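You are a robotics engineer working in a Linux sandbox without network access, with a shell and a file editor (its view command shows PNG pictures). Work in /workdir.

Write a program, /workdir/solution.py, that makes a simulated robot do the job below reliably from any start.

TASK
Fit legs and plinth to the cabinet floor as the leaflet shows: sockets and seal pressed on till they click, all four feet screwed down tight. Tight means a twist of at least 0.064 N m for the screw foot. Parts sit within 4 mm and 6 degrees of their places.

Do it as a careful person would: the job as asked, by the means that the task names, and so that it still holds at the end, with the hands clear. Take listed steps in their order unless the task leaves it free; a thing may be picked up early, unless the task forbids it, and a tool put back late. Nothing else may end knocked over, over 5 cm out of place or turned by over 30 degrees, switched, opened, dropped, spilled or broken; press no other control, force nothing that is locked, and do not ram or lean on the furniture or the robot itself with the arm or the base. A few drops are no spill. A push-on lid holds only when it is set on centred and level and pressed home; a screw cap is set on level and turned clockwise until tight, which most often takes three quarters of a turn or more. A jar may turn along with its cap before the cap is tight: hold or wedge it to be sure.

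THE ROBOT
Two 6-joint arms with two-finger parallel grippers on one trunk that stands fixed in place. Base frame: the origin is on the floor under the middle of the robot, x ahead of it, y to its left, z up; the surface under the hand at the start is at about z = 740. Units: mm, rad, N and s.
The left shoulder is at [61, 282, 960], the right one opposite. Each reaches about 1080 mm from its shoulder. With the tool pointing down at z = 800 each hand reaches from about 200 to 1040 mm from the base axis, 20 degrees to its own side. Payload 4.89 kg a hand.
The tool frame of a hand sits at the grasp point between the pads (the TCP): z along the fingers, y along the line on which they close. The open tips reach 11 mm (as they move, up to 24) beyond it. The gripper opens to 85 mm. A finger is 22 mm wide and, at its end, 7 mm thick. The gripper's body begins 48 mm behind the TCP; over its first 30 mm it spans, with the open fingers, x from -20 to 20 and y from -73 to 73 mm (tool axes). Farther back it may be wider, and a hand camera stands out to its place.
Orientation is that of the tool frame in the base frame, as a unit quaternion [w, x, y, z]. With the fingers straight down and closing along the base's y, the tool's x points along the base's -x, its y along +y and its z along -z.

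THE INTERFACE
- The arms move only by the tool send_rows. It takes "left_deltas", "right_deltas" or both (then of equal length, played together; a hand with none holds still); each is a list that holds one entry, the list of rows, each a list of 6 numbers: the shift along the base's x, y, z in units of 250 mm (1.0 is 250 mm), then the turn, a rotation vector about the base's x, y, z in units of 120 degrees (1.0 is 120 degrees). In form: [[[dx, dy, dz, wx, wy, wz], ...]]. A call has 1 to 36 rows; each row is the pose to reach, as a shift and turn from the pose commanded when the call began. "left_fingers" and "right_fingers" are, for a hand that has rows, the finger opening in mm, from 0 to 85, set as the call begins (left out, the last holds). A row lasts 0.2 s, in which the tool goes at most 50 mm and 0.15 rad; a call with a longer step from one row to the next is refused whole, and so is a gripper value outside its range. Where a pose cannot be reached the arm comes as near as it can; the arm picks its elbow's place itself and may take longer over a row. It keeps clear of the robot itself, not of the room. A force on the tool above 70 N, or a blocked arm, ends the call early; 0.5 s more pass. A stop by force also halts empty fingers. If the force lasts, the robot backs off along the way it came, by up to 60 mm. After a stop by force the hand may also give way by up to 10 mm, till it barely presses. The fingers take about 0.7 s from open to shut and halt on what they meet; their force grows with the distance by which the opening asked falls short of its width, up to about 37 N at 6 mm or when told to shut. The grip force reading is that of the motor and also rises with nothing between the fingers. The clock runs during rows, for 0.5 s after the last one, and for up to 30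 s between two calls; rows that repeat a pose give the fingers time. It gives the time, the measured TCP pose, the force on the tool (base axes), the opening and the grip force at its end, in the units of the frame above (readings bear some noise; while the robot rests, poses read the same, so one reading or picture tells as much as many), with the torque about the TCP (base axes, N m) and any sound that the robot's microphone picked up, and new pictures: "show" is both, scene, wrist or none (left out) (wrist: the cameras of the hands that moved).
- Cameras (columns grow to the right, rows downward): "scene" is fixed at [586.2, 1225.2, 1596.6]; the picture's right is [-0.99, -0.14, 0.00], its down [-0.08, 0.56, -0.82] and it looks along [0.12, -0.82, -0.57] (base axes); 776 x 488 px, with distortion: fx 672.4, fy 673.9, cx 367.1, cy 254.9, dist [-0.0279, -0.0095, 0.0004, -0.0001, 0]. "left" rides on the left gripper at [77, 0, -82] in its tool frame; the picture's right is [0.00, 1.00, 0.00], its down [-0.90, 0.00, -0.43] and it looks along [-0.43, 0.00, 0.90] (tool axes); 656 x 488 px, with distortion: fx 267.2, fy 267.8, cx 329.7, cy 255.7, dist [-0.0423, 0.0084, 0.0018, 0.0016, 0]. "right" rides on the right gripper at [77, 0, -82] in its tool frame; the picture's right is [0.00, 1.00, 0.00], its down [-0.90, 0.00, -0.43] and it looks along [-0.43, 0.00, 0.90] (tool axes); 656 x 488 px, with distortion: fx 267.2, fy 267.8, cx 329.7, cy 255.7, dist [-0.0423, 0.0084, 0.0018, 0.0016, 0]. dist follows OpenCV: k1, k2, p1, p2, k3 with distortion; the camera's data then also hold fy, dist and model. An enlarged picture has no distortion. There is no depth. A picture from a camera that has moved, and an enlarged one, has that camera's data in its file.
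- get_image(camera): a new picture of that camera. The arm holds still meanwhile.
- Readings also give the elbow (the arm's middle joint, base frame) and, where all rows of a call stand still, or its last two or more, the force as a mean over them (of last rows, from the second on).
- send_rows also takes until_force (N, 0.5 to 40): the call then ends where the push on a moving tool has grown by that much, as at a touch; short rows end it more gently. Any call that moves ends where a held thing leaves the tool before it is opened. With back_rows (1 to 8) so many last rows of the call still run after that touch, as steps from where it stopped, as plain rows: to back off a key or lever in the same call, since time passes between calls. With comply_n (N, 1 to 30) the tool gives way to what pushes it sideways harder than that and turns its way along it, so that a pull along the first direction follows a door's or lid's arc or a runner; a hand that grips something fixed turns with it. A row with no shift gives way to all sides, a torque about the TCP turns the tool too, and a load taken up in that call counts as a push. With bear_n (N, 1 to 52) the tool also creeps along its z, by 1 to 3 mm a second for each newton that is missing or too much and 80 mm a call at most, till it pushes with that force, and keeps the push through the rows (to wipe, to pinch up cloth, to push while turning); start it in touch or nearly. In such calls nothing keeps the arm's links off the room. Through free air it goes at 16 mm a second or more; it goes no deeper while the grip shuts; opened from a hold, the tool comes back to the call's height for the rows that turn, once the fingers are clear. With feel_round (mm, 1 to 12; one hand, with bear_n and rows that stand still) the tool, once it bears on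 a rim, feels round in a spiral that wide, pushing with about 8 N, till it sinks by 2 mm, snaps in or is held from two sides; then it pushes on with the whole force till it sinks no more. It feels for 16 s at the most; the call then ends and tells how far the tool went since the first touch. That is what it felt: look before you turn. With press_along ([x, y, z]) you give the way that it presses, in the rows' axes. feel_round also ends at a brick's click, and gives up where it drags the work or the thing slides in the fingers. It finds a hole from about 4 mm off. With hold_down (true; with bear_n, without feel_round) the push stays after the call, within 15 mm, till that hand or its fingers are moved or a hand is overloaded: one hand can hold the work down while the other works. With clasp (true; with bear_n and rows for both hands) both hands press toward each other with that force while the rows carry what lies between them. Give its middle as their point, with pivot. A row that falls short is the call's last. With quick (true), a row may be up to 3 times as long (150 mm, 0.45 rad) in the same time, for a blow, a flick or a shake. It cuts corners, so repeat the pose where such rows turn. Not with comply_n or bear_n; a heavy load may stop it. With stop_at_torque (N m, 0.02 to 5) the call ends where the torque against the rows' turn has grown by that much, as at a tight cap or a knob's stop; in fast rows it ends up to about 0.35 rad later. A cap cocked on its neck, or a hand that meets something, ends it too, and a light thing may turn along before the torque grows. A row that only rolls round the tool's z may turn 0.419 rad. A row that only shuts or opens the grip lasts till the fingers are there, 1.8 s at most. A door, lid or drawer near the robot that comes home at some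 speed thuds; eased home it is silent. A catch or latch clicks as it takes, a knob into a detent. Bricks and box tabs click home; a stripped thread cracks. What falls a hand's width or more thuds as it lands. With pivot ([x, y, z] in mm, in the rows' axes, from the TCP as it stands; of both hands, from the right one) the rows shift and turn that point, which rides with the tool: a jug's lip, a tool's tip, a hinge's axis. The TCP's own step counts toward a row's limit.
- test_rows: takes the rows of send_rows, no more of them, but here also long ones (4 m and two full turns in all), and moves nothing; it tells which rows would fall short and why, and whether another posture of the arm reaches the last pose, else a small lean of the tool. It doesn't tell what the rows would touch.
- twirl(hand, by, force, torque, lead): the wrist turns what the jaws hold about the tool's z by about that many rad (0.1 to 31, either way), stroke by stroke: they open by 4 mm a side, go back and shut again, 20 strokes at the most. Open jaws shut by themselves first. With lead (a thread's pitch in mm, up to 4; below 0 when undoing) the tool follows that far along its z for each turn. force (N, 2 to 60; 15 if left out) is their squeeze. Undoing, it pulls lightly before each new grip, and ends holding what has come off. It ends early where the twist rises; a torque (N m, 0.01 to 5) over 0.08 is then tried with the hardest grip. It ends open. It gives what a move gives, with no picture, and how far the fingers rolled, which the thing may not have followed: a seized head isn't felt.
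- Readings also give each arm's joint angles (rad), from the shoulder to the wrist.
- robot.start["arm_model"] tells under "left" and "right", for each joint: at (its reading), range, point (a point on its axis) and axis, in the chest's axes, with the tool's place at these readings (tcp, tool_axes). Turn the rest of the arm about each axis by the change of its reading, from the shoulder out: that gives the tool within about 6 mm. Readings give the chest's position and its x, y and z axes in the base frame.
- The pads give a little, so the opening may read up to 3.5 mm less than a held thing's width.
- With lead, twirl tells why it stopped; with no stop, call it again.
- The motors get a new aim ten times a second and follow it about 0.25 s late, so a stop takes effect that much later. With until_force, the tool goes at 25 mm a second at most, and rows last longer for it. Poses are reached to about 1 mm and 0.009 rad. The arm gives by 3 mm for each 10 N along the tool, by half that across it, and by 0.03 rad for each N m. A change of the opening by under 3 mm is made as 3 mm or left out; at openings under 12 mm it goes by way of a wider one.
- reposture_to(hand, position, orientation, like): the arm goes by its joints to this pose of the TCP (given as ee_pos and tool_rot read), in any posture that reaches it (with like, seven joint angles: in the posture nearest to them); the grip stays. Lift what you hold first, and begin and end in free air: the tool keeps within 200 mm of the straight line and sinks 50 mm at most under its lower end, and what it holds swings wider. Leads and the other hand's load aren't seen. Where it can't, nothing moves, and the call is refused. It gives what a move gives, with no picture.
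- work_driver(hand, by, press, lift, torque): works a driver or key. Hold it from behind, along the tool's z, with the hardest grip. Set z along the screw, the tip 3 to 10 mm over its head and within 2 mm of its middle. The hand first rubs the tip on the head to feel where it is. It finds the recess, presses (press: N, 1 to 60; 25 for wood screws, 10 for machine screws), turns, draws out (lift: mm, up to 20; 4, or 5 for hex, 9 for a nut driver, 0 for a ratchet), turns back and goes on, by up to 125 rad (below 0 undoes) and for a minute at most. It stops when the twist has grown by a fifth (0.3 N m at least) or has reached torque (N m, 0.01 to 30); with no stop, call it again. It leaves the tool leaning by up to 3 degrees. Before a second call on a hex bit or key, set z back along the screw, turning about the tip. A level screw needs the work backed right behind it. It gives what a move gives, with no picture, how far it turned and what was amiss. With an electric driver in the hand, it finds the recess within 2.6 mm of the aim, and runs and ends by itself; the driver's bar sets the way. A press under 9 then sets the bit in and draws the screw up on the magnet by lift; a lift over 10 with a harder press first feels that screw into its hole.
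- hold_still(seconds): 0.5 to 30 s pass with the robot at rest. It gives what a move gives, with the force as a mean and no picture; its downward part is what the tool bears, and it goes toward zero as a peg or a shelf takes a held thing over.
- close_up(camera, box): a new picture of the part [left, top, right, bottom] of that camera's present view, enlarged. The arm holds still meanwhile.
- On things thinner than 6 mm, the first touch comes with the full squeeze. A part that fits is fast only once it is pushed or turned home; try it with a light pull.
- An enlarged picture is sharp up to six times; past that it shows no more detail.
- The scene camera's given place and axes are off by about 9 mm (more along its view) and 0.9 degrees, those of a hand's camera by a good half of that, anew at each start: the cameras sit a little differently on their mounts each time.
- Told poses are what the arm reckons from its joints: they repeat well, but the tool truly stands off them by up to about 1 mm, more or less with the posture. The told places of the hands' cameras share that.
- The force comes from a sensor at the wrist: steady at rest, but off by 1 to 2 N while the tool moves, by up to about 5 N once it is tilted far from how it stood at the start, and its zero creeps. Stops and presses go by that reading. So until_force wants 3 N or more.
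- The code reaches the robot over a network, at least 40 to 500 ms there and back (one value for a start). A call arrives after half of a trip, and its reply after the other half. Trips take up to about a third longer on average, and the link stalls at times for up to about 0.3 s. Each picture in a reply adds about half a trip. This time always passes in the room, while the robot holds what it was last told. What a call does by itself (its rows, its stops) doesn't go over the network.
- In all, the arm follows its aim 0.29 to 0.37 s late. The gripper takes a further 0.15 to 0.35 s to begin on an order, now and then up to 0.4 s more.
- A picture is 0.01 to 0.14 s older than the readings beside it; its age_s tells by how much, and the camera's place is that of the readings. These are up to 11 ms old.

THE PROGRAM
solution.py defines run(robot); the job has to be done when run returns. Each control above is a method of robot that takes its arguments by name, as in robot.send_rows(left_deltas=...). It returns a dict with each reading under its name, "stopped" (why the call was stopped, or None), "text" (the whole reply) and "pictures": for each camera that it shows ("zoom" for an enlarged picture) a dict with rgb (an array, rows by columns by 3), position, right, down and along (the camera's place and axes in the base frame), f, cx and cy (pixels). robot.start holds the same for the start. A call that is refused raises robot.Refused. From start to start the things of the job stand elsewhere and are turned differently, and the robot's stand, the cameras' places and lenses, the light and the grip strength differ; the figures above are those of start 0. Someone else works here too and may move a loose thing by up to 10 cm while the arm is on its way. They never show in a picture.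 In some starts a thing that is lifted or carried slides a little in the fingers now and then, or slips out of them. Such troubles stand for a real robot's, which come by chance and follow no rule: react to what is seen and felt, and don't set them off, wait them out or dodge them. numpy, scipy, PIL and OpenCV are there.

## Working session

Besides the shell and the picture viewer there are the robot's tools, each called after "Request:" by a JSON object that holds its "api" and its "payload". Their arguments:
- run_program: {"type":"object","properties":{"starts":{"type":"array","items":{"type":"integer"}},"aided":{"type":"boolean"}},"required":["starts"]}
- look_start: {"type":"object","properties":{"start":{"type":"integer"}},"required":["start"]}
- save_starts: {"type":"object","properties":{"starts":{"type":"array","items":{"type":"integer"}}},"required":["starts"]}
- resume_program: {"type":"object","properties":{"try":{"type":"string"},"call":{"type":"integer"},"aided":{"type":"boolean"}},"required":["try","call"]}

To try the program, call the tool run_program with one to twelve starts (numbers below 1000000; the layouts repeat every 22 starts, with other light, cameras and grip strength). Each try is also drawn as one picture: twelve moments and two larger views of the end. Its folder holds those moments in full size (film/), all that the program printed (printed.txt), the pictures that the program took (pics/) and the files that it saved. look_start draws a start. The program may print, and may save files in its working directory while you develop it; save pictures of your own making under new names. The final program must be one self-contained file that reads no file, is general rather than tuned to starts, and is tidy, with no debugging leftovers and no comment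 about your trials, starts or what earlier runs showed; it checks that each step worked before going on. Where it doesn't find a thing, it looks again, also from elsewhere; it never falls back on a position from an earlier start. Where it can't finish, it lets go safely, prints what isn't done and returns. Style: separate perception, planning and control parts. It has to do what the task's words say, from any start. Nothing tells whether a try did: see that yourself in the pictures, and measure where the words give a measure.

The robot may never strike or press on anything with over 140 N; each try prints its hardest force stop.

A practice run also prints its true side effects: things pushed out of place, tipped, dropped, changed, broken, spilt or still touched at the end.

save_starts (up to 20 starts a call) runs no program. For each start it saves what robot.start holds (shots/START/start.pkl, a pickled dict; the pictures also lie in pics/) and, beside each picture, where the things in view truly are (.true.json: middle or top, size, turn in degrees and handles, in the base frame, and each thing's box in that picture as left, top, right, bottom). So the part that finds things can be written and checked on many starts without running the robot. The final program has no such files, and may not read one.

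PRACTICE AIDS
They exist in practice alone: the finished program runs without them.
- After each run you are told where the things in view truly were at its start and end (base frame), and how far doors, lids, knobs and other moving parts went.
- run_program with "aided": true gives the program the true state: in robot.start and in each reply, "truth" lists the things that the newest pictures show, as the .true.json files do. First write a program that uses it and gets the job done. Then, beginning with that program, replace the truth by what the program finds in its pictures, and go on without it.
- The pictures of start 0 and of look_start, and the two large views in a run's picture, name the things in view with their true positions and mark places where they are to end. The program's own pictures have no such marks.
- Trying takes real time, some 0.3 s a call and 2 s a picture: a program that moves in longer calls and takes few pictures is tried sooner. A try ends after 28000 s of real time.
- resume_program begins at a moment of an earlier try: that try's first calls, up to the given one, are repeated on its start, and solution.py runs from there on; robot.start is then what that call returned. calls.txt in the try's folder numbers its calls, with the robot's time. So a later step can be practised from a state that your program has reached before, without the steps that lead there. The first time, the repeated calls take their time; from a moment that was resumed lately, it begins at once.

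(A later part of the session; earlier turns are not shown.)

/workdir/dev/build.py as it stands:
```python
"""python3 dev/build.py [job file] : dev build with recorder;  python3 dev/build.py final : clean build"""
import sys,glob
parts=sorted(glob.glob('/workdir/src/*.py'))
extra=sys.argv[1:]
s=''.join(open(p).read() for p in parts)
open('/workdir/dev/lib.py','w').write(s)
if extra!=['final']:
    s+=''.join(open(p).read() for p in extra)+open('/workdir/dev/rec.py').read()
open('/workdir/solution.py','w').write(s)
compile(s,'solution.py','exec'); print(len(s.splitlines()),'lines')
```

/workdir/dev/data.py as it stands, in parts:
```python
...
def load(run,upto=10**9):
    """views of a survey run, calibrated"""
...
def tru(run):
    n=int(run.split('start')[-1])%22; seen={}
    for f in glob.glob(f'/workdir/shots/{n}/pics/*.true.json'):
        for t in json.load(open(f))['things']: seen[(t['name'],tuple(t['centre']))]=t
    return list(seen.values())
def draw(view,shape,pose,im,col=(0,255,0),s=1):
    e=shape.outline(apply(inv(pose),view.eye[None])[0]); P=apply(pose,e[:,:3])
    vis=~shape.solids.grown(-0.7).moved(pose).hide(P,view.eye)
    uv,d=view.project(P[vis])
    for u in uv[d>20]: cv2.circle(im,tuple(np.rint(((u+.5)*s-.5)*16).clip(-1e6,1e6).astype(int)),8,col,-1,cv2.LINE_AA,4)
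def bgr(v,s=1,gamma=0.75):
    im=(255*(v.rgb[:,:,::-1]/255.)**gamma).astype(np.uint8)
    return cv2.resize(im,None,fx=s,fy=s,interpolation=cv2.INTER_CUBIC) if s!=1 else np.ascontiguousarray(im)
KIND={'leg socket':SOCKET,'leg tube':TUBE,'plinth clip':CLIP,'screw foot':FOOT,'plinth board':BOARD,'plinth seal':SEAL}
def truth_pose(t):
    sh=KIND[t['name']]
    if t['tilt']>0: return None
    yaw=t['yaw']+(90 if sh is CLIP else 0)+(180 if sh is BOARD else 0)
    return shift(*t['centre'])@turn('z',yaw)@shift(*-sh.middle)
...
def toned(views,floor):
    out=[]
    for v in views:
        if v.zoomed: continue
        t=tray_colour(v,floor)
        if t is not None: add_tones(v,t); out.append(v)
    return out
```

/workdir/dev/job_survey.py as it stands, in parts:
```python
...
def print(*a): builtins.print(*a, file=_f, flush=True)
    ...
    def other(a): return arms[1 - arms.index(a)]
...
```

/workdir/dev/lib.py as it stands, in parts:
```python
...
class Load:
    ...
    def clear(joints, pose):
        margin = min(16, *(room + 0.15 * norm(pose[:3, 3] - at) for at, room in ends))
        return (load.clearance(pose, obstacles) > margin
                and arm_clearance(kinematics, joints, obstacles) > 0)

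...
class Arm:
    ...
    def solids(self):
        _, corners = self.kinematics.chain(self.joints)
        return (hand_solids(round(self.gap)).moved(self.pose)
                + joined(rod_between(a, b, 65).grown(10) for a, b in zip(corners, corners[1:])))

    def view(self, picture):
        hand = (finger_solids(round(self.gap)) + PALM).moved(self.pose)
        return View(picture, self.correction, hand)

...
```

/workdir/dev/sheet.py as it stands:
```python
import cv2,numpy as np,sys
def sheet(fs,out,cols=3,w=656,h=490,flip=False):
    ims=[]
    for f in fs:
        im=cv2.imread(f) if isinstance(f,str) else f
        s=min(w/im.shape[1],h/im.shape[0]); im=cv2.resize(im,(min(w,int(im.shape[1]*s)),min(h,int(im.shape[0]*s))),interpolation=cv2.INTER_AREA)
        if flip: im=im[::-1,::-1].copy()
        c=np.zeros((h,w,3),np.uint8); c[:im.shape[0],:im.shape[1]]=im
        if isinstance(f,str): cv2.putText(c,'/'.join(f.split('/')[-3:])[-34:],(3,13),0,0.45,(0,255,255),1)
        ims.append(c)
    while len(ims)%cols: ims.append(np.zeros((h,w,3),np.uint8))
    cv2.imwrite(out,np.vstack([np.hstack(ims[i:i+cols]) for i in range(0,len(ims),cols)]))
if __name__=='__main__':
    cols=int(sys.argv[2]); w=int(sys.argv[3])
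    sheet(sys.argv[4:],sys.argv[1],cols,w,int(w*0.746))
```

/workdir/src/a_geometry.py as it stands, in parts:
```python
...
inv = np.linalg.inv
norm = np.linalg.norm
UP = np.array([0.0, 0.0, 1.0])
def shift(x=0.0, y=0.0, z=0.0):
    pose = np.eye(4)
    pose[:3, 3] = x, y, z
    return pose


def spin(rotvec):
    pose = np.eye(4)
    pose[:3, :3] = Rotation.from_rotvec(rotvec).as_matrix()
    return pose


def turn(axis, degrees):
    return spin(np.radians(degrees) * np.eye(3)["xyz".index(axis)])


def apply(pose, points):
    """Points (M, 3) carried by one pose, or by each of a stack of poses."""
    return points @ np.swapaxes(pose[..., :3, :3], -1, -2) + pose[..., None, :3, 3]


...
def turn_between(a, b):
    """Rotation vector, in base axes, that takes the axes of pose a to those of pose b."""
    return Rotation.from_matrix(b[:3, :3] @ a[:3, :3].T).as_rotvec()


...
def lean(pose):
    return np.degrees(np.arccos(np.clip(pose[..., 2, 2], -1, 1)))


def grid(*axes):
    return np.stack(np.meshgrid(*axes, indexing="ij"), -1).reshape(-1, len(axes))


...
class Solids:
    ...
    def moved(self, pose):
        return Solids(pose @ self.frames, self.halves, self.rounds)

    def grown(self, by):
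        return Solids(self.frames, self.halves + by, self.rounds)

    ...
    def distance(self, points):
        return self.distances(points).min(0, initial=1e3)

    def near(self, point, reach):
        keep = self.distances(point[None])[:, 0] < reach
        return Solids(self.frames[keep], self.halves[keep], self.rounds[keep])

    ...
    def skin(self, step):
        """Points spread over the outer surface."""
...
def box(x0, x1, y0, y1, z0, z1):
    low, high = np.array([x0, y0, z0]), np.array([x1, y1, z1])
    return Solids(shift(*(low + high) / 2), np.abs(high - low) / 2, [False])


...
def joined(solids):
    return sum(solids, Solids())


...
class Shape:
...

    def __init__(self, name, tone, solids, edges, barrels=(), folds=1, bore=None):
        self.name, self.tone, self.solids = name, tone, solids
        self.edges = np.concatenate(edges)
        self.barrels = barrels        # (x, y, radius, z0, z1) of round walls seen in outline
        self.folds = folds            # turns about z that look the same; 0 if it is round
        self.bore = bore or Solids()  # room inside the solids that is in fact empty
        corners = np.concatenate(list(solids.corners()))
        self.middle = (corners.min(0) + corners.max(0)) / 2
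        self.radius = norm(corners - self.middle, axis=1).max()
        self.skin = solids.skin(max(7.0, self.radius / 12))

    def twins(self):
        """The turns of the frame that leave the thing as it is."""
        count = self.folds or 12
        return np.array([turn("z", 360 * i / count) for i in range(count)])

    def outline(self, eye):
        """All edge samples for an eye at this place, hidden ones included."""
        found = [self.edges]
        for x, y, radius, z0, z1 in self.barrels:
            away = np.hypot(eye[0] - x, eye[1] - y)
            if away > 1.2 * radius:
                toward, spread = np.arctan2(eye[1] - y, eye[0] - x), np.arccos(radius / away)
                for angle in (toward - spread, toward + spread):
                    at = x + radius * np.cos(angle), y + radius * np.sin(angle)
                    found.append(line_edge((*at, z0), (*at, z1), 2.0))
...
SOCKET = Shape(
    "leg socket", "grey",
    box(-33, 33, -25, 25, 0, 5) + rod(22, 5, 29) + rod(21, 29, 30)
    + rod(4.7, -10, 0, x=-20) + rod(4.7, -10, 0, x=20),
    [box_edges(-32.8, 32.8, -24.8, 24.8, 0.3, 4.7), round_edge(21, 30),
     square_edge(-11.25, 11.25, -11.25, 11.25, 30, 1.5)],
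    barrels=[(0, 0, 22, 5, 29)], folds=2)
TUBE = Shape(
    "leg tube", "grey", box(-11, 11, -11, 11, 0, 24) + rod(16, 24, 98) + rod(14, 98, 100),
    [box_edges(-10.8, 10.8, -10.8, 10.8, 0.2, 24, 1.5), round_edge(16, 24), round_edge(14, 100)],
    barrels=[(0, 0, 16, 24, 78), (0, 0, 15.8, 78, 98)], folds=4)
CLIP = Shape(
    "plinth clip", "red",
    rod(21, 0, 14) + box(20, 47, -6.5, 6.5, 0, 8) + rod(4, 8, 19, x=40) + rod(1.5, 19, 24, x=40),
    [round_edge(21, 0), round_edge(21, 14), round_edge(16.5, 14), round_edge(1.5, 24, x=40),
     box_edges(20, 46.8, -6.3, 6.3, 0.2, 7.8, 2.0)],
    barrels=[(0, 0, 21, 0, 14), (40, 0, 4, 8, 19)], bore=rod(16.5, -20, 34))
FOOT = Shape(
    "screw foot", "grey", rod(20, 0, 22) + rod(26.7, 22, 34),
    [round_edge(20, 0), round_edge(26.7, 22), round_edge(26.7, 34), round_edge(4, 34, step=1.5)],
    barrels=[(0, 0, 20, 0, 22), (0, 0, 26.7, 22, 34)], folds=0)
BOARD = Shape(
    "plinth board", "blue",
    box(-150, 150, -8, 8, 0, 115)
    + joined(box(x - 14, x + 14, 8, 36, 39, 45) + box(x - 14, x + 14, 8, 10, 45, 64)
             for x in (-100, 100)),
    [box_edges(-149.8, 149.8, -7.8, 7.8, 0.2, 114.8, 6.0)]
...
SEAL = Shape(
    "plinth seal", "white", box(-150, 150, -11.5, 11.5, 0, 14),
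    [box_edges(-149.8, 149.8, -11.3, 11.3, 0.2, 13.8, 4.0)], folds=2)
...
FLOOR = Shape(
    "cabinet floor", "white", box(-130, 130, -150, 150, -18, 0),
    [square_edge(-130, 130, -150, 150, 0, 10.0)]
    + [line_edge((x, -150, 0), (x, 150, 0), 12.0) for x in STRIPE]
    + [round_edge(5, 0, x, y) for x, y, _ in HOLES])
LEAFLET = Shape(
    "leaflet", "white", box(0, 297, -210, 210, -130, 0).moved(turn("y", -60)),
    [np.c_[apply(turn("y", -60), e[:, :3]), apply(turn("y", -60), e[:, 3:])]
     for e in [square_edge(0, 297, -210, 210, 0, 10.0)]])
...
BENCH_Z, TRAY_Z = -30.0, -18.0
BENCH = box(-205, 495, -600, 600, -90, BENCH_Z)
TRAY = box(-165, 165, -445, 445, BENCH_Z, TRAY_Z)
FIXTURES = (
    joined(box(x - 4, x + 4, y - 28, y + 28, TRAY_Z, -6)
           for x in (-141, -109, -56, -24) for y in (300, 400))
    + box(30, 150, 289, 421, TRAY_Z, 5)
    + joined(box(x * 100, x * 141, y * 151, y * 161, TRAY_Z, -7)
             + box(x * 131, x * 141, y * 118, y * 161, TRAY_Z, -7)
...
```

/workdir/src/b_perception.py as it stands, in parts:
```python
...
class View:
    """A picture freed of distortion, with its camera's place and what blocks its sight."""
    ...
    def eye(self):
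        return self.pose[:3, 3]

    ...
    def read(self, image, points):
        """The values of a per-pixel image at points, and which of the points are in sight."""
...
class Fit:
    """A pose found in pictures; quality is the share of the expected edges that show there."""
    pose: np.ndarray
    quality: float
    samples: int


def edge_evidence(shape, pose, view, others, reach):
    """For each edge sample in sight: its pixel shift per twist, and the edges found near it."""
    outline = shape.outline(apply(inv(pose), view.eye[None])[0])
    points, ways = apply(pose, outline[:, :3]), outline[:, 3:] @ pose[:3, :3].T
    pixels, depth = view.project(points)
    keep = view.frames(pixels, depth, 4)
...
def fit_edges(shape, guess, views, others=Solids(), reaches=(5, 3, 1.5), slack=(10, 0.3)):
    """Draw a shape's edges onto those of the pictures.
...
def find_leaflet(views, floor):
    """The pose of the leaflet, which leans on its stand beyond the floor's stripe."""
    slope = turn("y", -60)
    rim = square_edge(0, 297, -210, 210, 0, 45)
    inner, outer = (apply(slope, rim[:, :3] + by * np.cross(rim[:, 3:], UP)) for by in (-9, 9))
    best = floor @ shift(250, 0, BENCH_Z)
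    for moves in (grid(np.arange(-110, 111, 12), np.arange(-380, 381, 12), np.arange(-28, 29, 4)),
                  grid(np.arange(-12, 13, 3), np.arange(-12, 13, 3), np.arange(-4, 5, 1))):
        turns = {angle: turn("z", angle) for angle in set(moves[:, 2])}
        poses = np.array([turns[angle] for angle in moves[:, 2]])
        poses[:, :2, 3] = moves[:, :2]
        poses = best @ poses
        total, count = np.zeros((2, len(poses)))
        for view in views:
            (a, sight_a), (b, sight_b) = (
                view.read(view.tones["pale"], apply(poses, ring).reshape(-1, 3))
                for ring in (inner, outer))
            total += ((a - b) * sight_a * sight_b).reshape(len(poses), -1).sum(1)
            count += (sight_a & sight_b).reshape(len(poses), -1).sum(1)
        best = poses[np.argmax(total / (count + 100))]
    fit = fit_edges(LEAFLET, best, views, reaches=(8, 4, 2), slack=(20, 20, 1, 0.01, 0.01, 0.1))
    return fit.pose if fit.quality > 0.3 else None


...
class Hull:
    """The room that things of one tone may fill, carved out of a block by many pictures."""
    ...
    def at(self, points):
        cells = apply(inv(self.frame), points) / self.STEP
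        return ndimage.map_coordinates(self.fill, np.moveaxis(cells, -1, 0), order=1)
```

View /tmp/s.png

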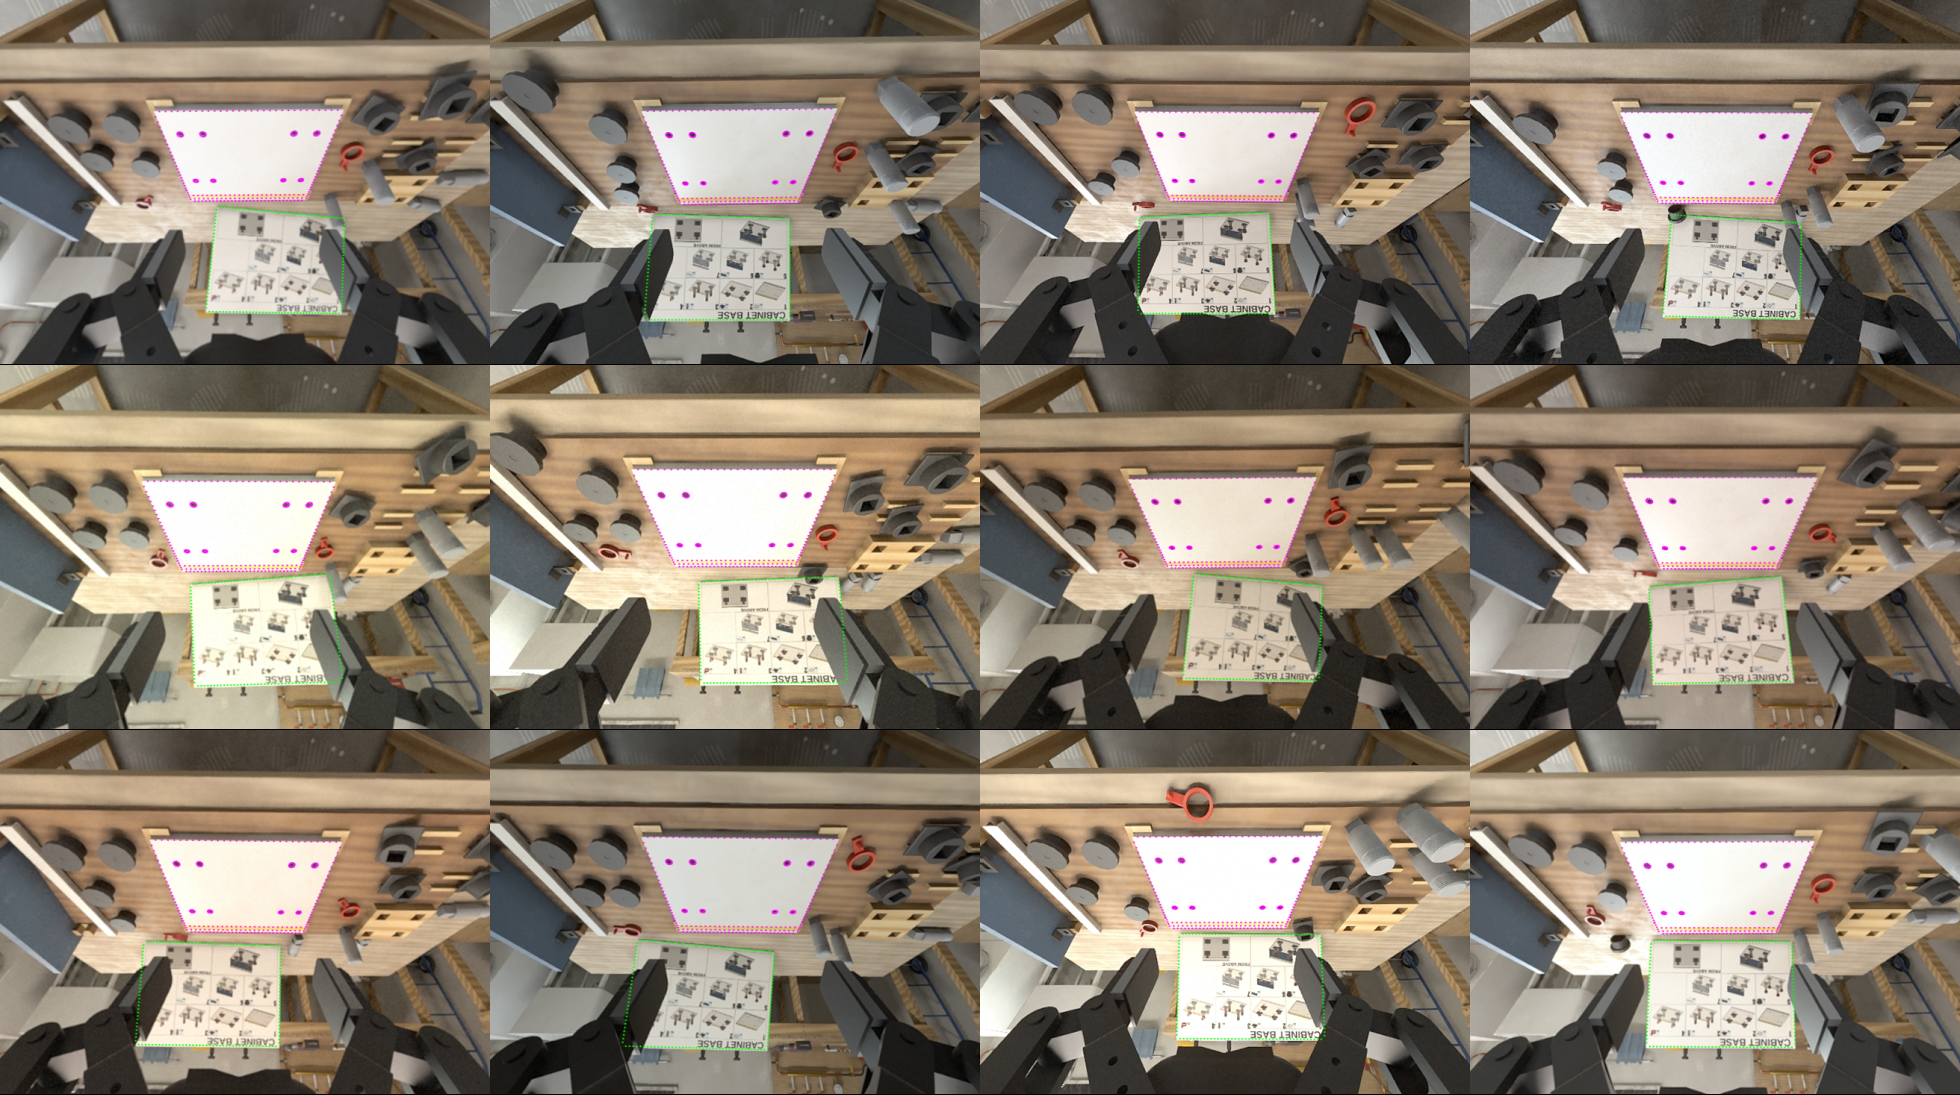

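```bash
cd /workdir && python3 - <<'E'
p='src/b_perception.py'
s=open(p).read()
s=s.replace("floor @ shift(250, 0, BENCH_Z)","floor @ shift(250, 0, BENCH_Z + 5)")
s+='''
    def proposals(self, shape, count):
        """Poses in which a shape fills the hull well, a few at each of the best places."""
        turns, inside, shell = template(shape)
        margin = int(shape.radius / self.STEP) + 6
        fill = np.pad(np.uint8(self.fill * 255), margin)
        strides, flat = np.array(fill.strides, np.int32), fill.ravel()
        inside, shell = (np.rint(p / self.STEP).astype(np.int32) @ strides for p in (inside, shell))

        def scores(cell, which=slice(None)):
            index = np.int32((cell + margin) @ strides)
            return (flat[index + inside[which]].mean(1) - 0.7 * flat[index + shell[which]].mean(1))

        thick = ndimage.uniform_filter(self.fill, 5 if shape.tone == "grey" else 7)[::2, ::2, ::2]
        cells = 2 * np.argwhere(thick > (0.55 if shape.tone == "grey" else 0.07))
        rough = np.array([scores(cell, slice(None, None, 1 + len(turns) // 300)).max()
                          for cell in cells])
        found = []
        while len(cells) and len(found) < count and rough.max() > 30:
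            around = cells[rough.argmax()] + grid(*[(-1, 0, 1)] * 3)
            fine = np.array([scores(cell) for cell in around])
            poses = []
            for k in np.argsort(-fine.max(0))[:60]:
                pose = self.frame @ shift(*around[fine[:, k].argmax()] * self.STEP) @ turns[k]
                if len(poses) < 3 and all(shape.differs(pose, other)[1] > 28 for other in poses):
                    poses.append(pose)
            found.append(poses)
            far = norm(cells - around[13], axis=1) * self.STEP > 24
            cells, rough = cells[far], rough[far]
        return [pose for poses in found for pose in poses]

    def long_proposals(self, shape):
        """Poses that lay a long shape along the main axes of each large lump of the hull."""
        labels, count = ndimage.label(self.fill > 0.5, np.ones((3, 3, 3)))
        sizes = np.bincount(labels.ravel())[1:]
        poses = []
        for label in 1 + np.argsort(-sizes)[:3]:
            points = apply(self.frame, np.argwhere(labels == label) * self.STEP)
            if len(points) < 150:
                break
            _, axes = np.linalg.eigh(np.cov(points.T))
            frame = np.eye(4)
            level = np.cross(UP, axes[:, 2]) / norm(np.cross(UP, axes[:, 2]))
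            frame[:3, :3] = np.array([axes[:, 2], level, np.cross(axes[:, 2], level)]).T
            local = points @ frame[:3, :3]
            frame[:3, 3] = frame[:3, :3] @ np.percentile(local, (2, 98), axis=0).mean(0)
            poses += [frame @ turn("z", end) @ turn("x", roll) @ shift(*-shape.middle)
                      for end in (0, 180)[:2 // shape.folds] for roll in range(0, 360, 90)]
        return poses


@functools.lru_cache(maxsize=None)
def template(shape):
    """Turns of a shape about its centre, with points inside it and just around it for each."""
    step = 12 if shape is TUBE else 18
    rolls = [0] if shape.round else np.arange(0, 360 / shape.folds, step)
    turns = np.array([
        turn("z", bearing) @ turn("y", tilt) @ turn("z", roll - bearing)
        for tilt in np.linspace(0, 180, 2 * round(90 / step) + 1)
        for bearing in np.linspace(0, 360, max(1, round(360 * np.sin(np.radians(tilt)) / step)),
                                   endpoint=False)
        for roll in rolls])
    points = shape.middle + np.random.default_rng(0).uniform(-1, 1, (40000, 3)) * (shape.radius + 9)
    depth = np.maximum(shape.solids.distance(points), -shape.bore.distance(points))
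    inside, shell = points[(depth < -1) & (depth > -7)], points[(depth > 4) & (depth < 9)]
    turns = turns @ shift(*-points[depth < 0].mean(0))
    return turns, apply(turns, inside[:70]), apply(turns, shell[:70])


def best_views(views, point, count=8):
    """The views that show a point largest."""
    seeing = [view for view in views if view.read(view.blind, point[None])[1][0]]
    return sorted(seeing, key=lambda view: norm(view.eye - point) / view.f)[:count]


def polish(shape, guess, views, others):
    """The best fit among a guess and the turned poses that it is easily taken for."""
    fit = fit_edges(shape, guess, views, others)
    rivals = [fit_edges(shape, fit.pose @ twist, views, others) for twist in shape.lookalikes]
    return max([fit] + rivals, key=lambda rival: rival.quality)


def find_things(wanted, views, floor, region, known):
    """Find things in a region of the floor's frame; wanted tells how many of each shape."""
    found = []
    for tone in ("blue", "white", "red", "grey"):
        shapes = [shape for shape in wanted if shape.tone == tone and wanted[shape]]
        if not shapes:
            continue
        pale = FLOOR.solids.grown(12).moved(floor) + box(-130, 130, -150, 150, 0, 120).moved(floor)
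        hull = Hull(tone, views, floor, region, known + pale if tone == "white" else known)
        fixed = (TRAY + FIXTURES + FLOOR.solids).grown(-1).moved(floor)
        fits = []
        for shape in shapes:
            long = shape.radius > 100
            for guess in hull.long_proposals(shape) if long else hull.proposals(shape, 6 + 3 * wanted[shape]):
                middle = shape.centre(guess)
                fit = fit_edges(shape, guess, best_views(views, middle),
                                (known + fixed).near(middle, shape.radius + 60),
                                (12, 8, 5, 3, 1.5) if long else (7, 5, 3, 1.5))
                fit.inside = hull.at(apply(fit.pose, shape.skin * 0.8 + 0.2 * shape.middle)).mean()
                fits.append((shape, fit))
        DEBUG.extend(fits)
        for shape, fit in sorted(fits, key=lambda pair: -pair[1].quality):
            taken = joined(other.solids.moved(best.pose) for other, best in found)
            clash = (known + taken).distance(apply(fit.pose, shape.skin)) < -3
            if (fit.quality > 0.3 and clash.mean() < 0.05
                    and sum(other is shape for other, _ in found) < wanted[shape]):
                middle = shape.centre(fit.pose)
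                found.append((shape, polish(shape, fit.pose, best_views(views, middle),
                                            (known + fixed).near(middle, shape.radius + 60))))
        known += joined(shape.solids.moved(fit.pose) for shape, fit in found if shape in shapes)
    return found
DEBUG=[]
'''
open(p,'w').write(s)
p='src/a_geometry.py'
s=open(p).read()
s=s.replace('''barrels=(), folds=1, bore=None):''','''barrels=(), folds=1, bore=None, lookalikes=()):''')
s=s.replace('''        self.skin = solids.skin(max(7.0, self.radius / 12))
''','''        self.skin = solids.skin(max(7.0, self.radius / 12))
        self.round = folds not in (1, 2)
        self.lookalikes = [shift(*self.middle) @ twist @ shift(*-self.middle)
                           for twist in lookalikes]

    def centre(self, pose):
        return apply(pose, self.middle[None])[..., 0, :]

    def differs(self, a, b):
        """How far two poses lie apart, in mm and degrees; the roll of a round thing is ignored."""
        if self.round:
            angle = lean(inv(a) @ b)
        else:
            angle = min(np.degrees(norm(turn_between(a @ twin, b))) for twin in self.twins())
        return norm(self.centre(a) - self.centre(b)), angle
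''')
s=s.replace('''barrels=[(0, 0, 22, 5, 29)], folds=2)''','''barrels=[(0, 0, 22, 5, 29)], folds=2, lookalikes=[turn("z", 90)])''')
s=s.replace('''(0, 0, 15.8, 78, 98)], folds=4)''','''(0, 0, 15.8, 78, 98)], folds=4,
    lookalikes=[turn("y", end) @ turn("z", roll) for end in (0, 180) for roll in range(0, 90, 18)])''')
open(p,'w').write(s)
E
python3 dev/build.py dev/job_survey.py
cat > dev/test_find.py <<'E'
import sys; sys.path.insert(0,'/workdir/dev')
from data import *
WANT={SOCKET:4,TUBE:4,CLIP:2,FOOT:4,BOARD:1,SEAL:1}
for run in sys.argv[1:]:
    views,floor,truth,R=load(run); truth=tru(run); vs=toned(views,floor); t0=time.time()
    L=find_leaflet(vs,floor); lib.DEBUG.clear()
    found=find_things(WANT,vs,floor,((-215,-600,-30),(330,600,110)),LEAFLET.solids.moved(L))
    out=[]; bad=[]; used=set()
    for t in truth:
        if t['name'] not in KIND: continue
        sh=KIND[t['name']]; c=[(norm(sh.centre(f.pose)-t['centre']),i) for i,(s,f) in enumerate(found) if s is sh]
        d,i=min(c,default=(999,-1))
        if d>4: bad.append(f"MISS {t['name']} {t['centre']} t{t['tilt']} d{d:.0f}"); continue
        f=found[i][1]; used.add(i); p=truth_pose(t); e=abs(lean(f.pose)-t['tilt']) if p is None else min(np.degrees(norm(turn_between(p@w,f.pose))) for w in sh.twins()) if sh is not FOOT else lean(f.pose)
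        out.append(f"{sh.name.split()[1][:2]}{f.quality*100:.0f}"+(f"(e{e:.0f})" if e>4 else ''))
    wrong=[(f.quality,s.name.split()[1],f.inside) for s,f in lib.DEBUG if not any(KIND.get(t['name']) is s and norm(s.centre(f.pose)-t['centre'])<15 for t in truth)]
    print(run[-7:],'%.0fs'%(time.time()-t0),' '.join(sorted(out)),'| wrong best',['%.2f %s %.2f'%w for w in sorted(wrong)[::-1][:2]],bad,[(s.name,s.centre(f.pose).round(),round(f.quality,2)) for i,(s,f) in enumerate(found) if i not in used],flush=True)
    pickle.dump([(s.name,f.pose) for s,f in found],open(run+'/found.pkl','wb'))
E
ls -d runs/013_* | xargs -n6 -P2 env OMP_NUM_THREADS=1 python3 dev/test_find.py
```

```text
1180 lines
start28 20s cl68 cl72 fo57 fo58 fo59 se79 so60 so61 tu63 tu67 | wrong best ['0.68 board 0.87', '0.63 board 0.87'] ['MISS leg tube [802.0, 608.0, 802.0] t0 d161', 'MISS leg tube [844.0, 504.0, 802.0] t0 d50', 'MISS plinth board [845.0, -234.0, 813.0] t0 d28', 'MISS screw foot [740.0, -38.0, 769.0] t0 d86', 'MISS leg socket [658.0, 533.0, 765.0] t33 d122', 'MISS leg socket [974.0, 376.0, 772.0] t0 d270'] [('plinth board', array([ 844., -262.,  813.]), np.float64(0.68)), ('leg tube', array([877., 366., 801.]), np.float64(0.67)), ('leg tube', array([850., 454., 801.]), np.float64(0.63)), ('screw foot', array([ 835., -124.,  769.]), np.float64(0.59)), ('leg socket', array([721., 637., 760.]), np.float64(0.6)), ('leg socket', array([705., 367., 771.]), np.float64(0.62))]
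start22 20s cl62 cl69 fo57 fo57 fo58 fo58 se79 so56 so61 tu64 tu64 | wrong best ['0.70 board 0.88', '0.65 board 0.88'] ['MISS leg tube [856.0, 477.0, 756.0] t90 d254', 'MISS leg tube [974.0, 470.0, 756.0] t90 d290', 'MISS plinth board [795.0, -434.0, 813.0] t0 d29', 'MISS leg socket [648.0, 267.0, 774.0] t6 d91', 'MISS leg socket [773.0, 308.0, 774.0] t0 d120'] [('plinth board', array([ 795., -463.,  814.]), np.float64(0.7)), ('leg tube', array([807., 231., 800.]), np.float64(0.64)), ('leg tube', array([807., 231., 800.]), np.float64(0.64)), ('leg socket', array([670., 370., 772.]), np.float64(0.61))]
start29 18s cl63 cl66 fo47 fo54 fo56 se76 so51 so56 so59 so60 tu61 tu62 tu63 | wrong best ['0.67 board 0.88', '0.63 board 0.88'] ['MISS leg tube [839.0, 581.0, 756.0] t90 d188', 'MISS plinth board [795.0, -334.0, 813.0] t0 d29', 'MISS screw foot [658.0, -226.0, 769.0] t0 d93'] [('plinth board', array([ 793., -363.,  813.]), np.float64(0.67)), ('leg tube', array([732., 418., 801.]), np.float64(0.62)), ('screw foot', array([ 783., -224.,  769.]), np.float64(0.57))]
start23 18s cl68 fo55 fo58 fo58 fo59 se80 so60 so66 tu68 tu73 tu74(e4) | wrong best ['0.72 board 0.89', '0.67 board 0.89'] ['MISS leg tube [972.0, 577.0, 756.0] t90 d133', 'MISS plinth clip [965.0, -184.0, 763.0] t21 d497', 'MISS plinth board [795.0, -334.0, 813.0] t0 d29', 'MISS leg socket [778.0, 417.0, 774.0] t5 d118', 'MISS leg socket [949.0, 312.0, 772.0] t0 d284'] [('plinth board', array([ 796., -363.,  813.]), np.float64(0.72)), ('plinth clip', array([778., 277., 763.]), np.float64(0.68)), ('leg tube', array([758., 328., 801.]), np.float64(0.68)), ('leg socket', array([670., 469., 773.]), np.float64(0.66))]
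start30 18s bo71 cl66 fo54 fo57 fo57 fo59 se73 so59 so62 so63 tu57 tu62 | wrong best ['0.48 clip 0.33', '0.48 clip 0.29'] ['MISS leg tube [929.0, 334.0, 802.0] t0 d149', 'MISS leg tube [1014.0, 411.0, 756.0] t90 d189', 'MISS plinth clip [977.0, -129.0, 758.0] t25 d455', 'MISS leg socket [755.0, 370.0, 774.0] t0 d101'] [('plinth clip', array([836., 303., 751.]), np.float64(0.62)), ('leg tube', array([1014.,  222.,  755.]), np.float64(0.62)), ('leg tube', array([845., 575., 754.]), np.float64(0.57))]
start24 19s cl64 cl73 fo55 fo55 fo58 fo60 se74 so63 so67 tu61 tu65 tu71 | wrong best ['0.70 board 0.90', '0.65 board 0.90'] ['MISS leg tube [1024.0, 411.0, 756.0] t90 d126', 'MISS plinth board [795.0, -234.0, 813.0] t0 d29', 'MISS leg socket [758.0, 556.0, 774.0] t0 d116', 'MISS leg socket [780.0, 462.0, 774.0] t5 d110'] [('plinth board', array([ 795., -263.,  813.]), np.float64(0.7)), ('leg tube', array([1030.,  538.,  755.]), np.float64(0.65))]
start31 18s cl67 cl72 fo58 fo59 fo59 se77(e177) so52 so58 so61 tu62 tu63 tu65 tu70 | wrong best ['0.68 board 0.87', '0.63 board 0.88'] ['MISS plinth board [845.0, -434.0, 813.0] t0 d27', 'MISS screw foot [740.0, -238.0, 769.0] t0 d85', 'MISS leg socket [815.0, 261.0, 774.0] t0 d94'] [('plinth board', array([ 845., -461.,  813.]), np.float64(0.68)), ('screw foot', array([ 836., -323.,  769.]), np.float64(0.59)), ('leg socket', array([765., 372., 771.]), np.float64(0.58))]
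start25 19s cl66 cl76 fo60 fo60 fo62 fo64 se77 so54 so66 so67 tu57 tu66 tu70 tu72 | wrong best ['0.70 board 0.88', '0.65 board 0.88'] ['MISS plinth board [795.0, -334.0, 813.0] t0 d28', 'MISS leg socket [770.0, 400.0, 774.0] t12 d122'] [('plinth board', array([ 794., -362.,  812.]), np.float64(0.7)), ('leg socket', array([738., 535., 758.]), np.float64(0.66))]
start35 18s cl63 cl70 fo58 fo59 fo60 se79 so39(e8) so58 so67 tu65 tu65 tu66 tu70 | wrong best ['0.69 board 0.86', '0.64 board 0.87'] ['MISS plinth board [795.0, -434.0, 813.0] t0 d28', 'MISS screw foot [690.0, -324.0, 769.0] t0 d86', 'MISS leg socket [936.0, 173.0, 772.0] t0 d7'] [('plinth board', array([ 794., -462.,  813.]), np.float64(0.69)), ('screw foot', array([ 784., -324.,  768.]), np.float64(0.59)), ('leg socket', array([930., 169., 771.]), np.float64(0.3))]
start26 18s cl73 fo59 fo59 fo60 fo60 se78 so59 tu59 tu61 tu62 | wrong best ['0.70 board 0.89', '0.65 board 0.89'] ['MISS leg tube [1018.0, 301.0, 756.0] t90 d138', 'MISS plinth clip [845.0, 164.0, 764.0] t0 d392', 'MISS plinth board [795.0, -434.0, 813.0] t0 d27', 'MISS leg socket [724.0, 173.0, 772.0] t0 d136', 'MISS leg socket [729.0, 431.0, 766.0] t24 d192', 'MISS leg socket [606.0, 416.0, 760.0] t25 d149'] [('plinth board', array([ 794., -461.,  813.]), np.float64(0.7)), ('plinth clip', array([ 884., -226.,  753.]), np.float64(0.66)), ('leg tube', array([927., 208., 802.]), np.float64(0.62))]
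start36 19s cl71 fo57 fo59 se79 so60 so63 so65 tu64 tu65 tu70 | wrong best ['0.70 board 0.89', '0.65 board 0.89'] ['MISS leg tube [876.0, 587.0, 756.0] t90 d270', 'MISS plinth clip [865.0, -225.0, 764.0] t0 d510', 'MISS plinth board [795.0, -334.0, 813.0] t0 d29', 'MISS screw foot [674.0, -216.0, 769.0] t0 d79', 'MISS leg socket [755.0, 370.0, 774.0] t0 d108', 'MISS screw foot [980.0, -208.0, 764.0] t74 d207'] [('plinth board', array([ 795., -363.,  813.]), np.float64(0.7)), ('plinth clip', array([778., 277., 763.]), np.float64(0.71)), ('leg tube', array([873., 321., 801.]), np.float64(0.7)), ('leg socket', array([693., 549., 764.]), np.float64(0.6)), ('screw foot', array([ 785., -139.,  769.]), np.float64(0.59)), ('screw foot', array([ 785., -139.,  791.]), np.float64(0.41))]
start27 19s cl73 cl75 fo58 fo60 fo60 fo61 se79 so37(e9) so63 tu61 tu63 tu63 | wrong best ['0.68 board 0.89', '0.63 board 0.89'] ['MISS leg tube [906.0, 470.0, 756.0] t90 d81', 'MISS plinth board [795.0, -434.0, 813.0] t0 d27', 'MISS leg socket [714.0, 183.0, 772.0] t0 d96', 'MISS leg socket [959.0, 174.0, 772.0] t0 d219'] [('plinth board', array([ 795., -461.,  811.]), np.float64(0.68)), ('leg socket', array([767., 281., 772.]), np.float64(0.63)), ('leg tube', array([825., 474., 755.]), np.float64(0.61))]
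```

```bash
cd /workdir && python3 - <<'E'
p='src/b_perception.py'
s=open(p).read()
s=s.replace('''    samples: int

''','''    samples: int

    @property
    def merit(self):
        """Grows with each edge sample that shows, and falls with each that does not."""
        return (self.quality - 0.25) * self.samples

''',1)
s=s.replace("key=lambda rival: rival.quality)","key=lambda rival: rival.merit)")
s=s.replace("sorted(fits, key=lambda pair: -pair[1].quality)","sorted(fits, key=lambda pair: -pair[1].merit)")
s=s.replace('''            clash = (known + taken).distance(apply(fit.pose, shape.skin)) < -3
''','''            skin = apply(fit.pose, shape.skin)
            clash = (taken.distance(skin) < 0) | ((known + fixed).distance(skin) < -3)
''').replace("clash.mean() < 0.05","clash.mean() < 0.08")
s=s.replace("fixed = (TRAY + FIXTURES + FLOOR.solids)","fixed = (BENCH + TRAY + FIXTURES + FLOOR.solids)")
open(p,'w').write(s)
E
python3 dev/build.py dev/job_survey.py; ls -d runs/013_* | xargs -n6 -P2 env OMP_NUM_THREADS=1 python3 dev/test_find.py
```

```text
1186 lines
start22 18s cl62 cl69 fo57 fo57 fo58 fo58 se79 so56 so61 tu53 tu53 tu62 tu63 | wrong best ['0.70 board 0.88', '0.65 board 0.88'] ['MISS plinth board [795.0, -434.0, 813.0] t0 d29', 'MISS leg socket [648.0, 267.0, 774.0] t6 d91', 'MISS leg socket [773.0, 308.0, 774.0] t0 d120'] [('plinth board', array([ 795., -463.,  814.]), np.float64(0.7))]
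start28 18s cl68 cl72 fo57 fo57 fo58 fo59 se79 so60 so61 tu54 tu60 tu63 tu67 | wrong best ['0.68 board 0.87', '0.63 board 0.87'] ['MISS plinth board [845.0, -234.0, 813.0] t0 d28', 'MISS leg socket [658.0, 533.0, 765.0] t33 d122', 'MISS leg socket [974.0, 376.0, 772.0] t0 d270'] [('plinth board', array([ 844., -262.,  813.]), np.float64(0.68))]
start29 17s cl63 cl66 fo47 fo54 fo56 se76 so51 so56 so59 so60 tu59 tu61 tu62 tu63 | wrong best ['0.67 board 0.88', '0.63 board 0.88'] ['MISS plinth board [795.0, -334.0, 813.0] t0 d29', 'MISS screw foot [658.0, -226.0, 769.0] t0 d93'] [('plinth board', array([ 793., -363.,  813.]), np.float64(0.67))]
start23 18s cl66 cl68 fo55 fo58 fo58 fo59 se80 so60 so66 tu51 tu68 tu73 | wrong best ['0.72 board 0.89', '0.67 board 0.89'] ['MISS leg tube [921.0, 465.0, 805.0] t0 d19', 'MISS plinth board [795.0, -334.0, 813.0] t0 d29', 'MISS leg socket [778.0, 417.0, 774.0] t5 d118', 'MISS leg socket [949.0, 312.0, 772.0] t0 d284'] [('plinth board', array([ 796., -363.,  813.]), np.float64(0.72)), ('leg tube', array([921., 464., 824.]), np.float64(0.42))]
start30 17s bo71 cl60 cl66 fo54 fo57 fo57 fo59 se73 so59 so62 so63 tu55 tu56 tu57 tu62 | wrong best ['0.48 clip 0.33', '0.48 clip 0.29'] ['MISS leg socket [755.0, 370.0, 774.0] t0 d101'] []
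start24 17s cl64 cl73 fo55 fo55 fo58 fo60 se74 so63 so67 tu59 tu61 tu65 tu70 | wrong best ['0.70 board 0.90', '0.65 board 0.90'] ['MISS plinth board [795.0, -234.0, 813.0] t0 d29', 'MISS leg socket [758.0, 556.0, 774.0] t0 d116', 'MISS leg socket [780.0, 462.0, 774.0] t5 d110'] [('plinth board', array([ 795., -263.,  813.]), np.float64(0.7))]
start31 16s cl67 cl72 fo57 fo58 fo59 fo59 se77(e177) so52 so58 so61 tu62 tu63 tu65 tu70 | wrong best ['0.68 board 0.87', '0.63 board 0.88'] ['MISS plinth board [845.0, -434.0, 813.0] t0 d27', 'MISS leg socket [815.0, 261.0, 774.0] t0 d94'] [('plinth board', array([ 845., -461.,  813.]), np.float64(0.68))]
start25 16s cl66 cl76 fo60 fo60 fo62 fo64 se77 so54 so64 so66 so67 tu57 tu66 tu70 tu72 | wrong best ['0.70 board 0.88', '0.65 board 0.88'] ['MISS plinth board [795.0, -334.0, 813.0] t0 d28'] [('plinth board', array([ 794., -362.,  812.]), np.float64(0.7))]
start35 14s cl63 cl70 fo56 fo58 fo59 fo60 se79 so39(e8) so58 so67 tu65 tu65 tu66 tu70 | wrong best ['0.69 board 0.86', '0.64 board 0.87'] ['MISS plinth board [795.0, -434.0, 813.0] t0 d28', 'MISS leg socket [936.0, 173.0, 772.0] t0 d7'] [('plinth board', array([ 794., -462.,  813.]), np.float64(0.69)), ('leg socket', array([930., 169., 771.]), np.float64(0.3))]
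start26 14s cl64 cl73 fo59 fo59 fo60 fo60 se78 so59 tu53 tu59 tu61 tu62 | wrong best ['0.70 board 0.89', '0.65 board 0.89'] ['MISS plinth board [795.0, -434.0, 813.0] t0 d27', 'MISS leg socket [724.0, 173.0, 772.0] t0 d136', 'MISS leg socket [729.0, 431.0, 766.0] t24 d192', 'MISS leg socket [606.0, 416.0, 760.0] t25 d149'] [('plinth board', array([ 794., -461.,  813.]), np.float64(0.7))]
start36 14s cl71 cl71 fo57 fo59 se79 so60 so63 so65 tu61 tu64 tu64 tu70 | wrong best ['0.70 board 0.89', '0.65 board 0.89'] ['MISS plinth board [795.0, -334.0, 813.0] t0 d29', 'MISS screw foot [674.0, -216.0, 769.0] t0 d79', 'MISS leg socket [755.0, 370.0, 774.0] t0 d108', 'MISS screw foot [980.0, -208.0, 764.0] t74 d207'] [('plinth board', array([ 795., -363.,  813.]), np.float64(0.7)), ('leg socket', array([ 989., -210.,  759.]), np.float64(0.3))]
start27 14s cl73 cl75 fo58 fo60 fo60 fo61 se79 so37(e9) so63 tu61 tu61 tu63 tu63 | wrong best ['0.68 board 0.89', '0.63 board 0.89'] ['MISS plinth board [795.0, -434.0, 813.0] t0 d27', 'MISS leg socket [714.0, 183.0, 772.0] t0 d96', 'MISS leg socket [959.0, 174.0, 772.0] t0 d219'] [('plinth board', array([ 795., -461.,  811.]), np.float64(0.68))]
```

```bash
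cd /workdir && python3 dev/sheet.py /tmp/s.png 6 325 $(ls runs/007_start0/pics/*zoom.png runs/008_start0/pics/*zoom.png)
```

```text
(no output)
```

View /tmp/s.png

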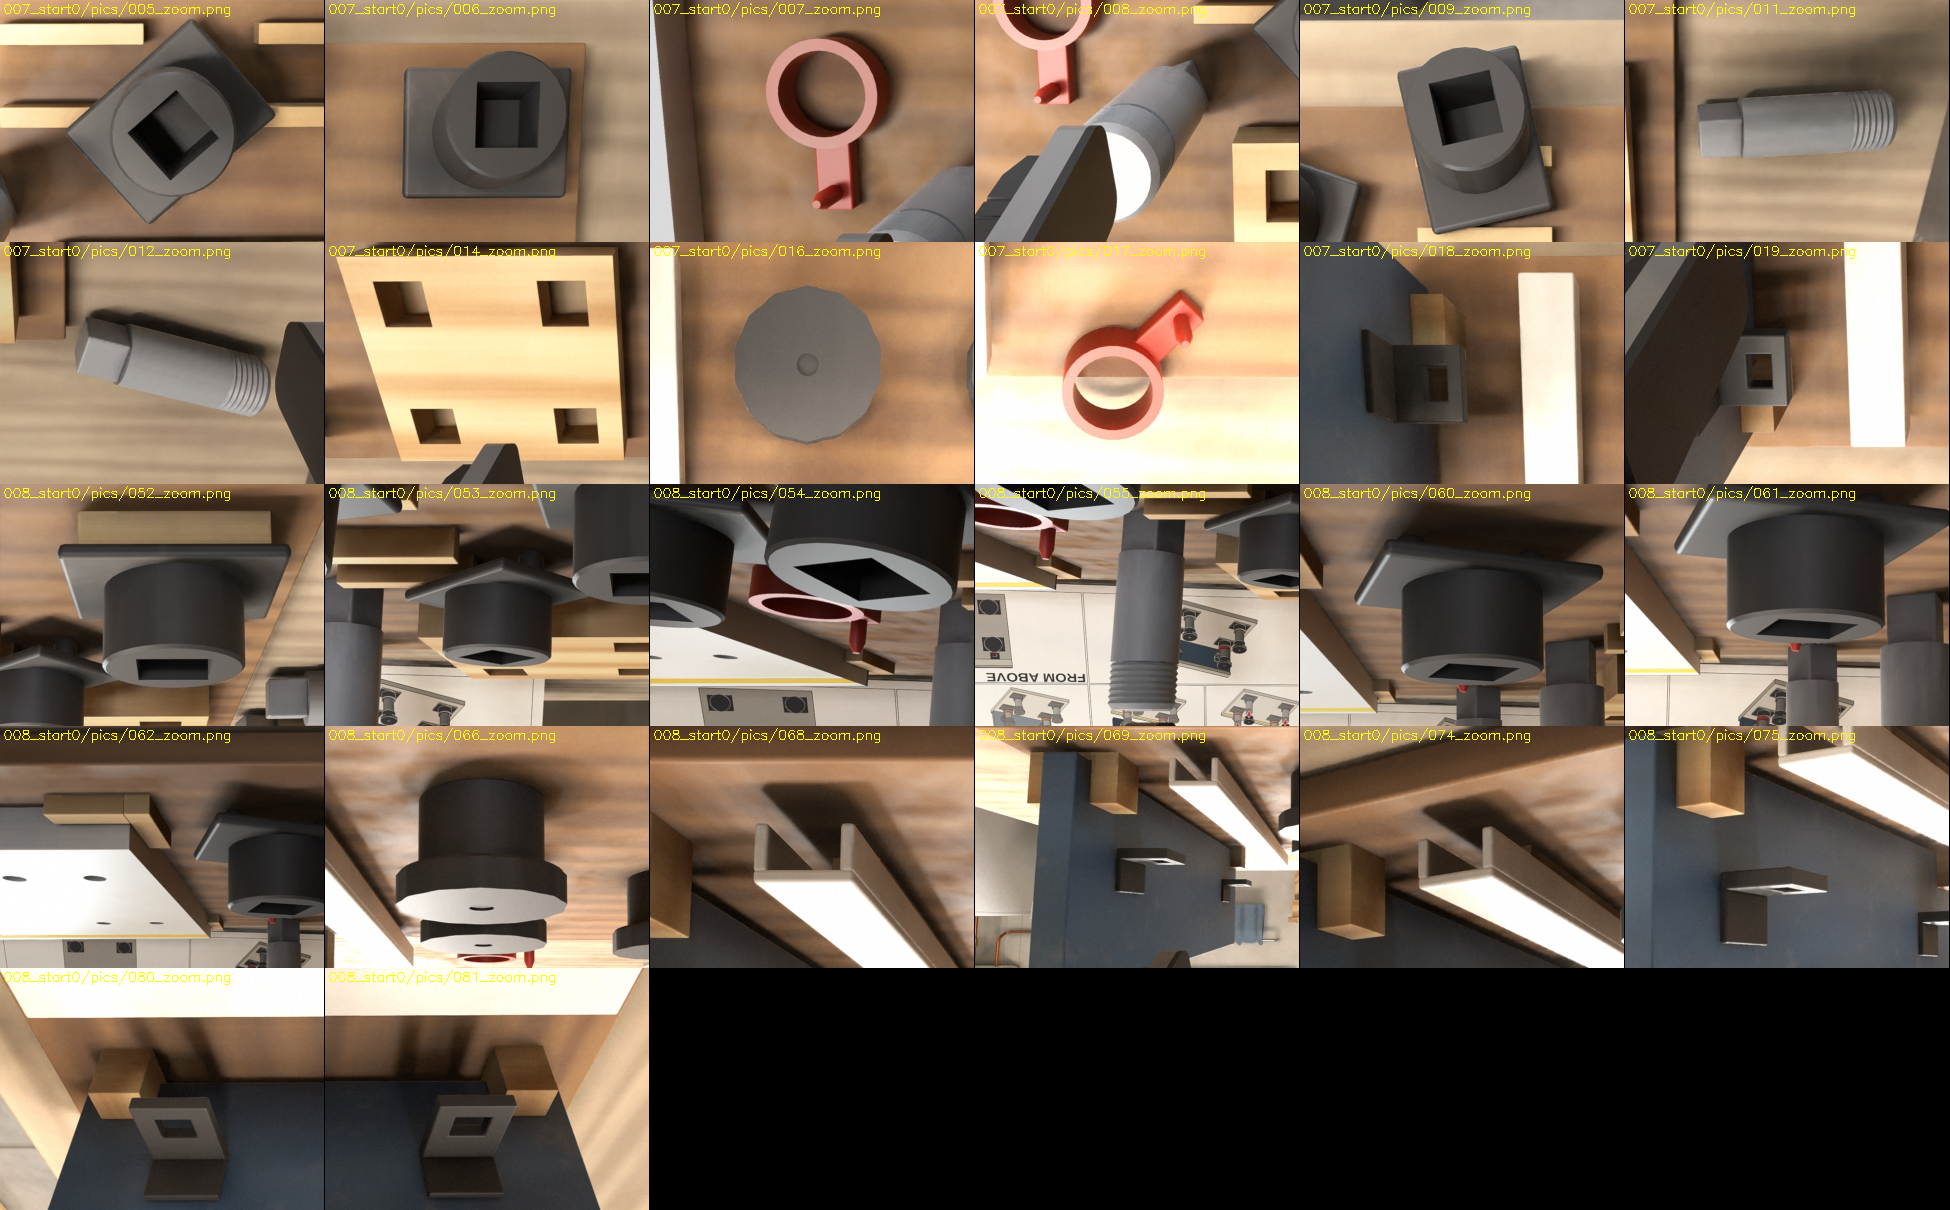

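```bash
cd /workdir && cat >> dev/data.py <<'E'
CORR0={'left':np.array([-2.79,1.32,-0.46,8.57,-0.64,2.18]),'right':np.array([2.59,0.58,-2.65,8.2,-3.24,1.99])}
OFF0={'left':np.array([0.58,-0.52,-0.78]),'right':np.array([0.41,-0.94,-0.37])}
def view0(run,n,side):
    f=glob.glob(f'/workdir/runs/{run}_start0/pics/{n:03d}_*.png')[0]; d=json.load(open(f[:-4]+'.json')); d['rgb']=cv2.imread(f)[:,:,::-1].copy()
    c=CORR0[side]; v=View(d,shift(*c[:3])@spin(c[3:]/1e3)); v.pose=shift(*-OFF0[side])@v.pose; return v
E
cat > /tmp/t.py <<'E'
import sys; sys.path.insert(0,'/workdir/dev')
from data import *
T={(t['name'],tuple(np.round(t['centre'][:2]).astype(int))):t for t in tru('start0')}
ims=[]
def show(name,xy,pics,guess=None):
    t=T[name,xy]; sh=KIND[name]; p=truth_pose(t) if guess is None else guess
    for a in pics:
        v=view0(*a); f=fit_edges(sh,p,[v],reaches=(2,1,0.6),slack=(0.5,0.005)); print(name,a,sh.centre(f.pose)-t['centre'],f.quality)
        im=bgr(v,1,0.6); draw(v,sh,f.pose,im); ims.append(im)
show('leg socket',(670,370),[('007',6,'left'),('008',52,'left')])
show('leg socket',(678,181),[('008',60,'left')])
show('plinth clip',(778,178),[('007',7,'left'),('008',54,'left')])
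show('leg tube',(807,232),[('008',55,'left')])
show('screw foot',(690,-324),[('008',66,'right')])
show('plinth board',(795,-434),[('008',75,'right'),('008',80,'right')])
sheet(ims,'/tmp/s.png',3,656,488)
E
python3 /tmp/t.py
```

```text
leg socket ('007', 6, 'left') [ 0.    0.56 -0.39] 0.7461490551900359
leg socket ('008', 52, 'left') [0.62 0.66 0.23] 0.8177560435431223
leg socket ('008', 60, 'left') [0.68 0.42 0.46] 0.8017492162314763
plinth clip ('007', 7, 'left') [0.28 0.35 0.07] 0.8691545414160623
plinth clip ('008', 54, 'left') [0.46 0.61 0.47] 0.7161169594187546
leg tube ('008', 55, 'left') [0.72 0.52 0.46] 0.6494762911457822
screw foot ('008', 66, 'right') [0.26 0.52 0.4 ] 0.7202734745304266
plinth board ('008', 75, 'right') [0.16 0.5  1.52] 0.7305503129870615
plinth board ('008', 80, 'right') [-0.35 -0.45  0.46] 0.7428541498967233
```

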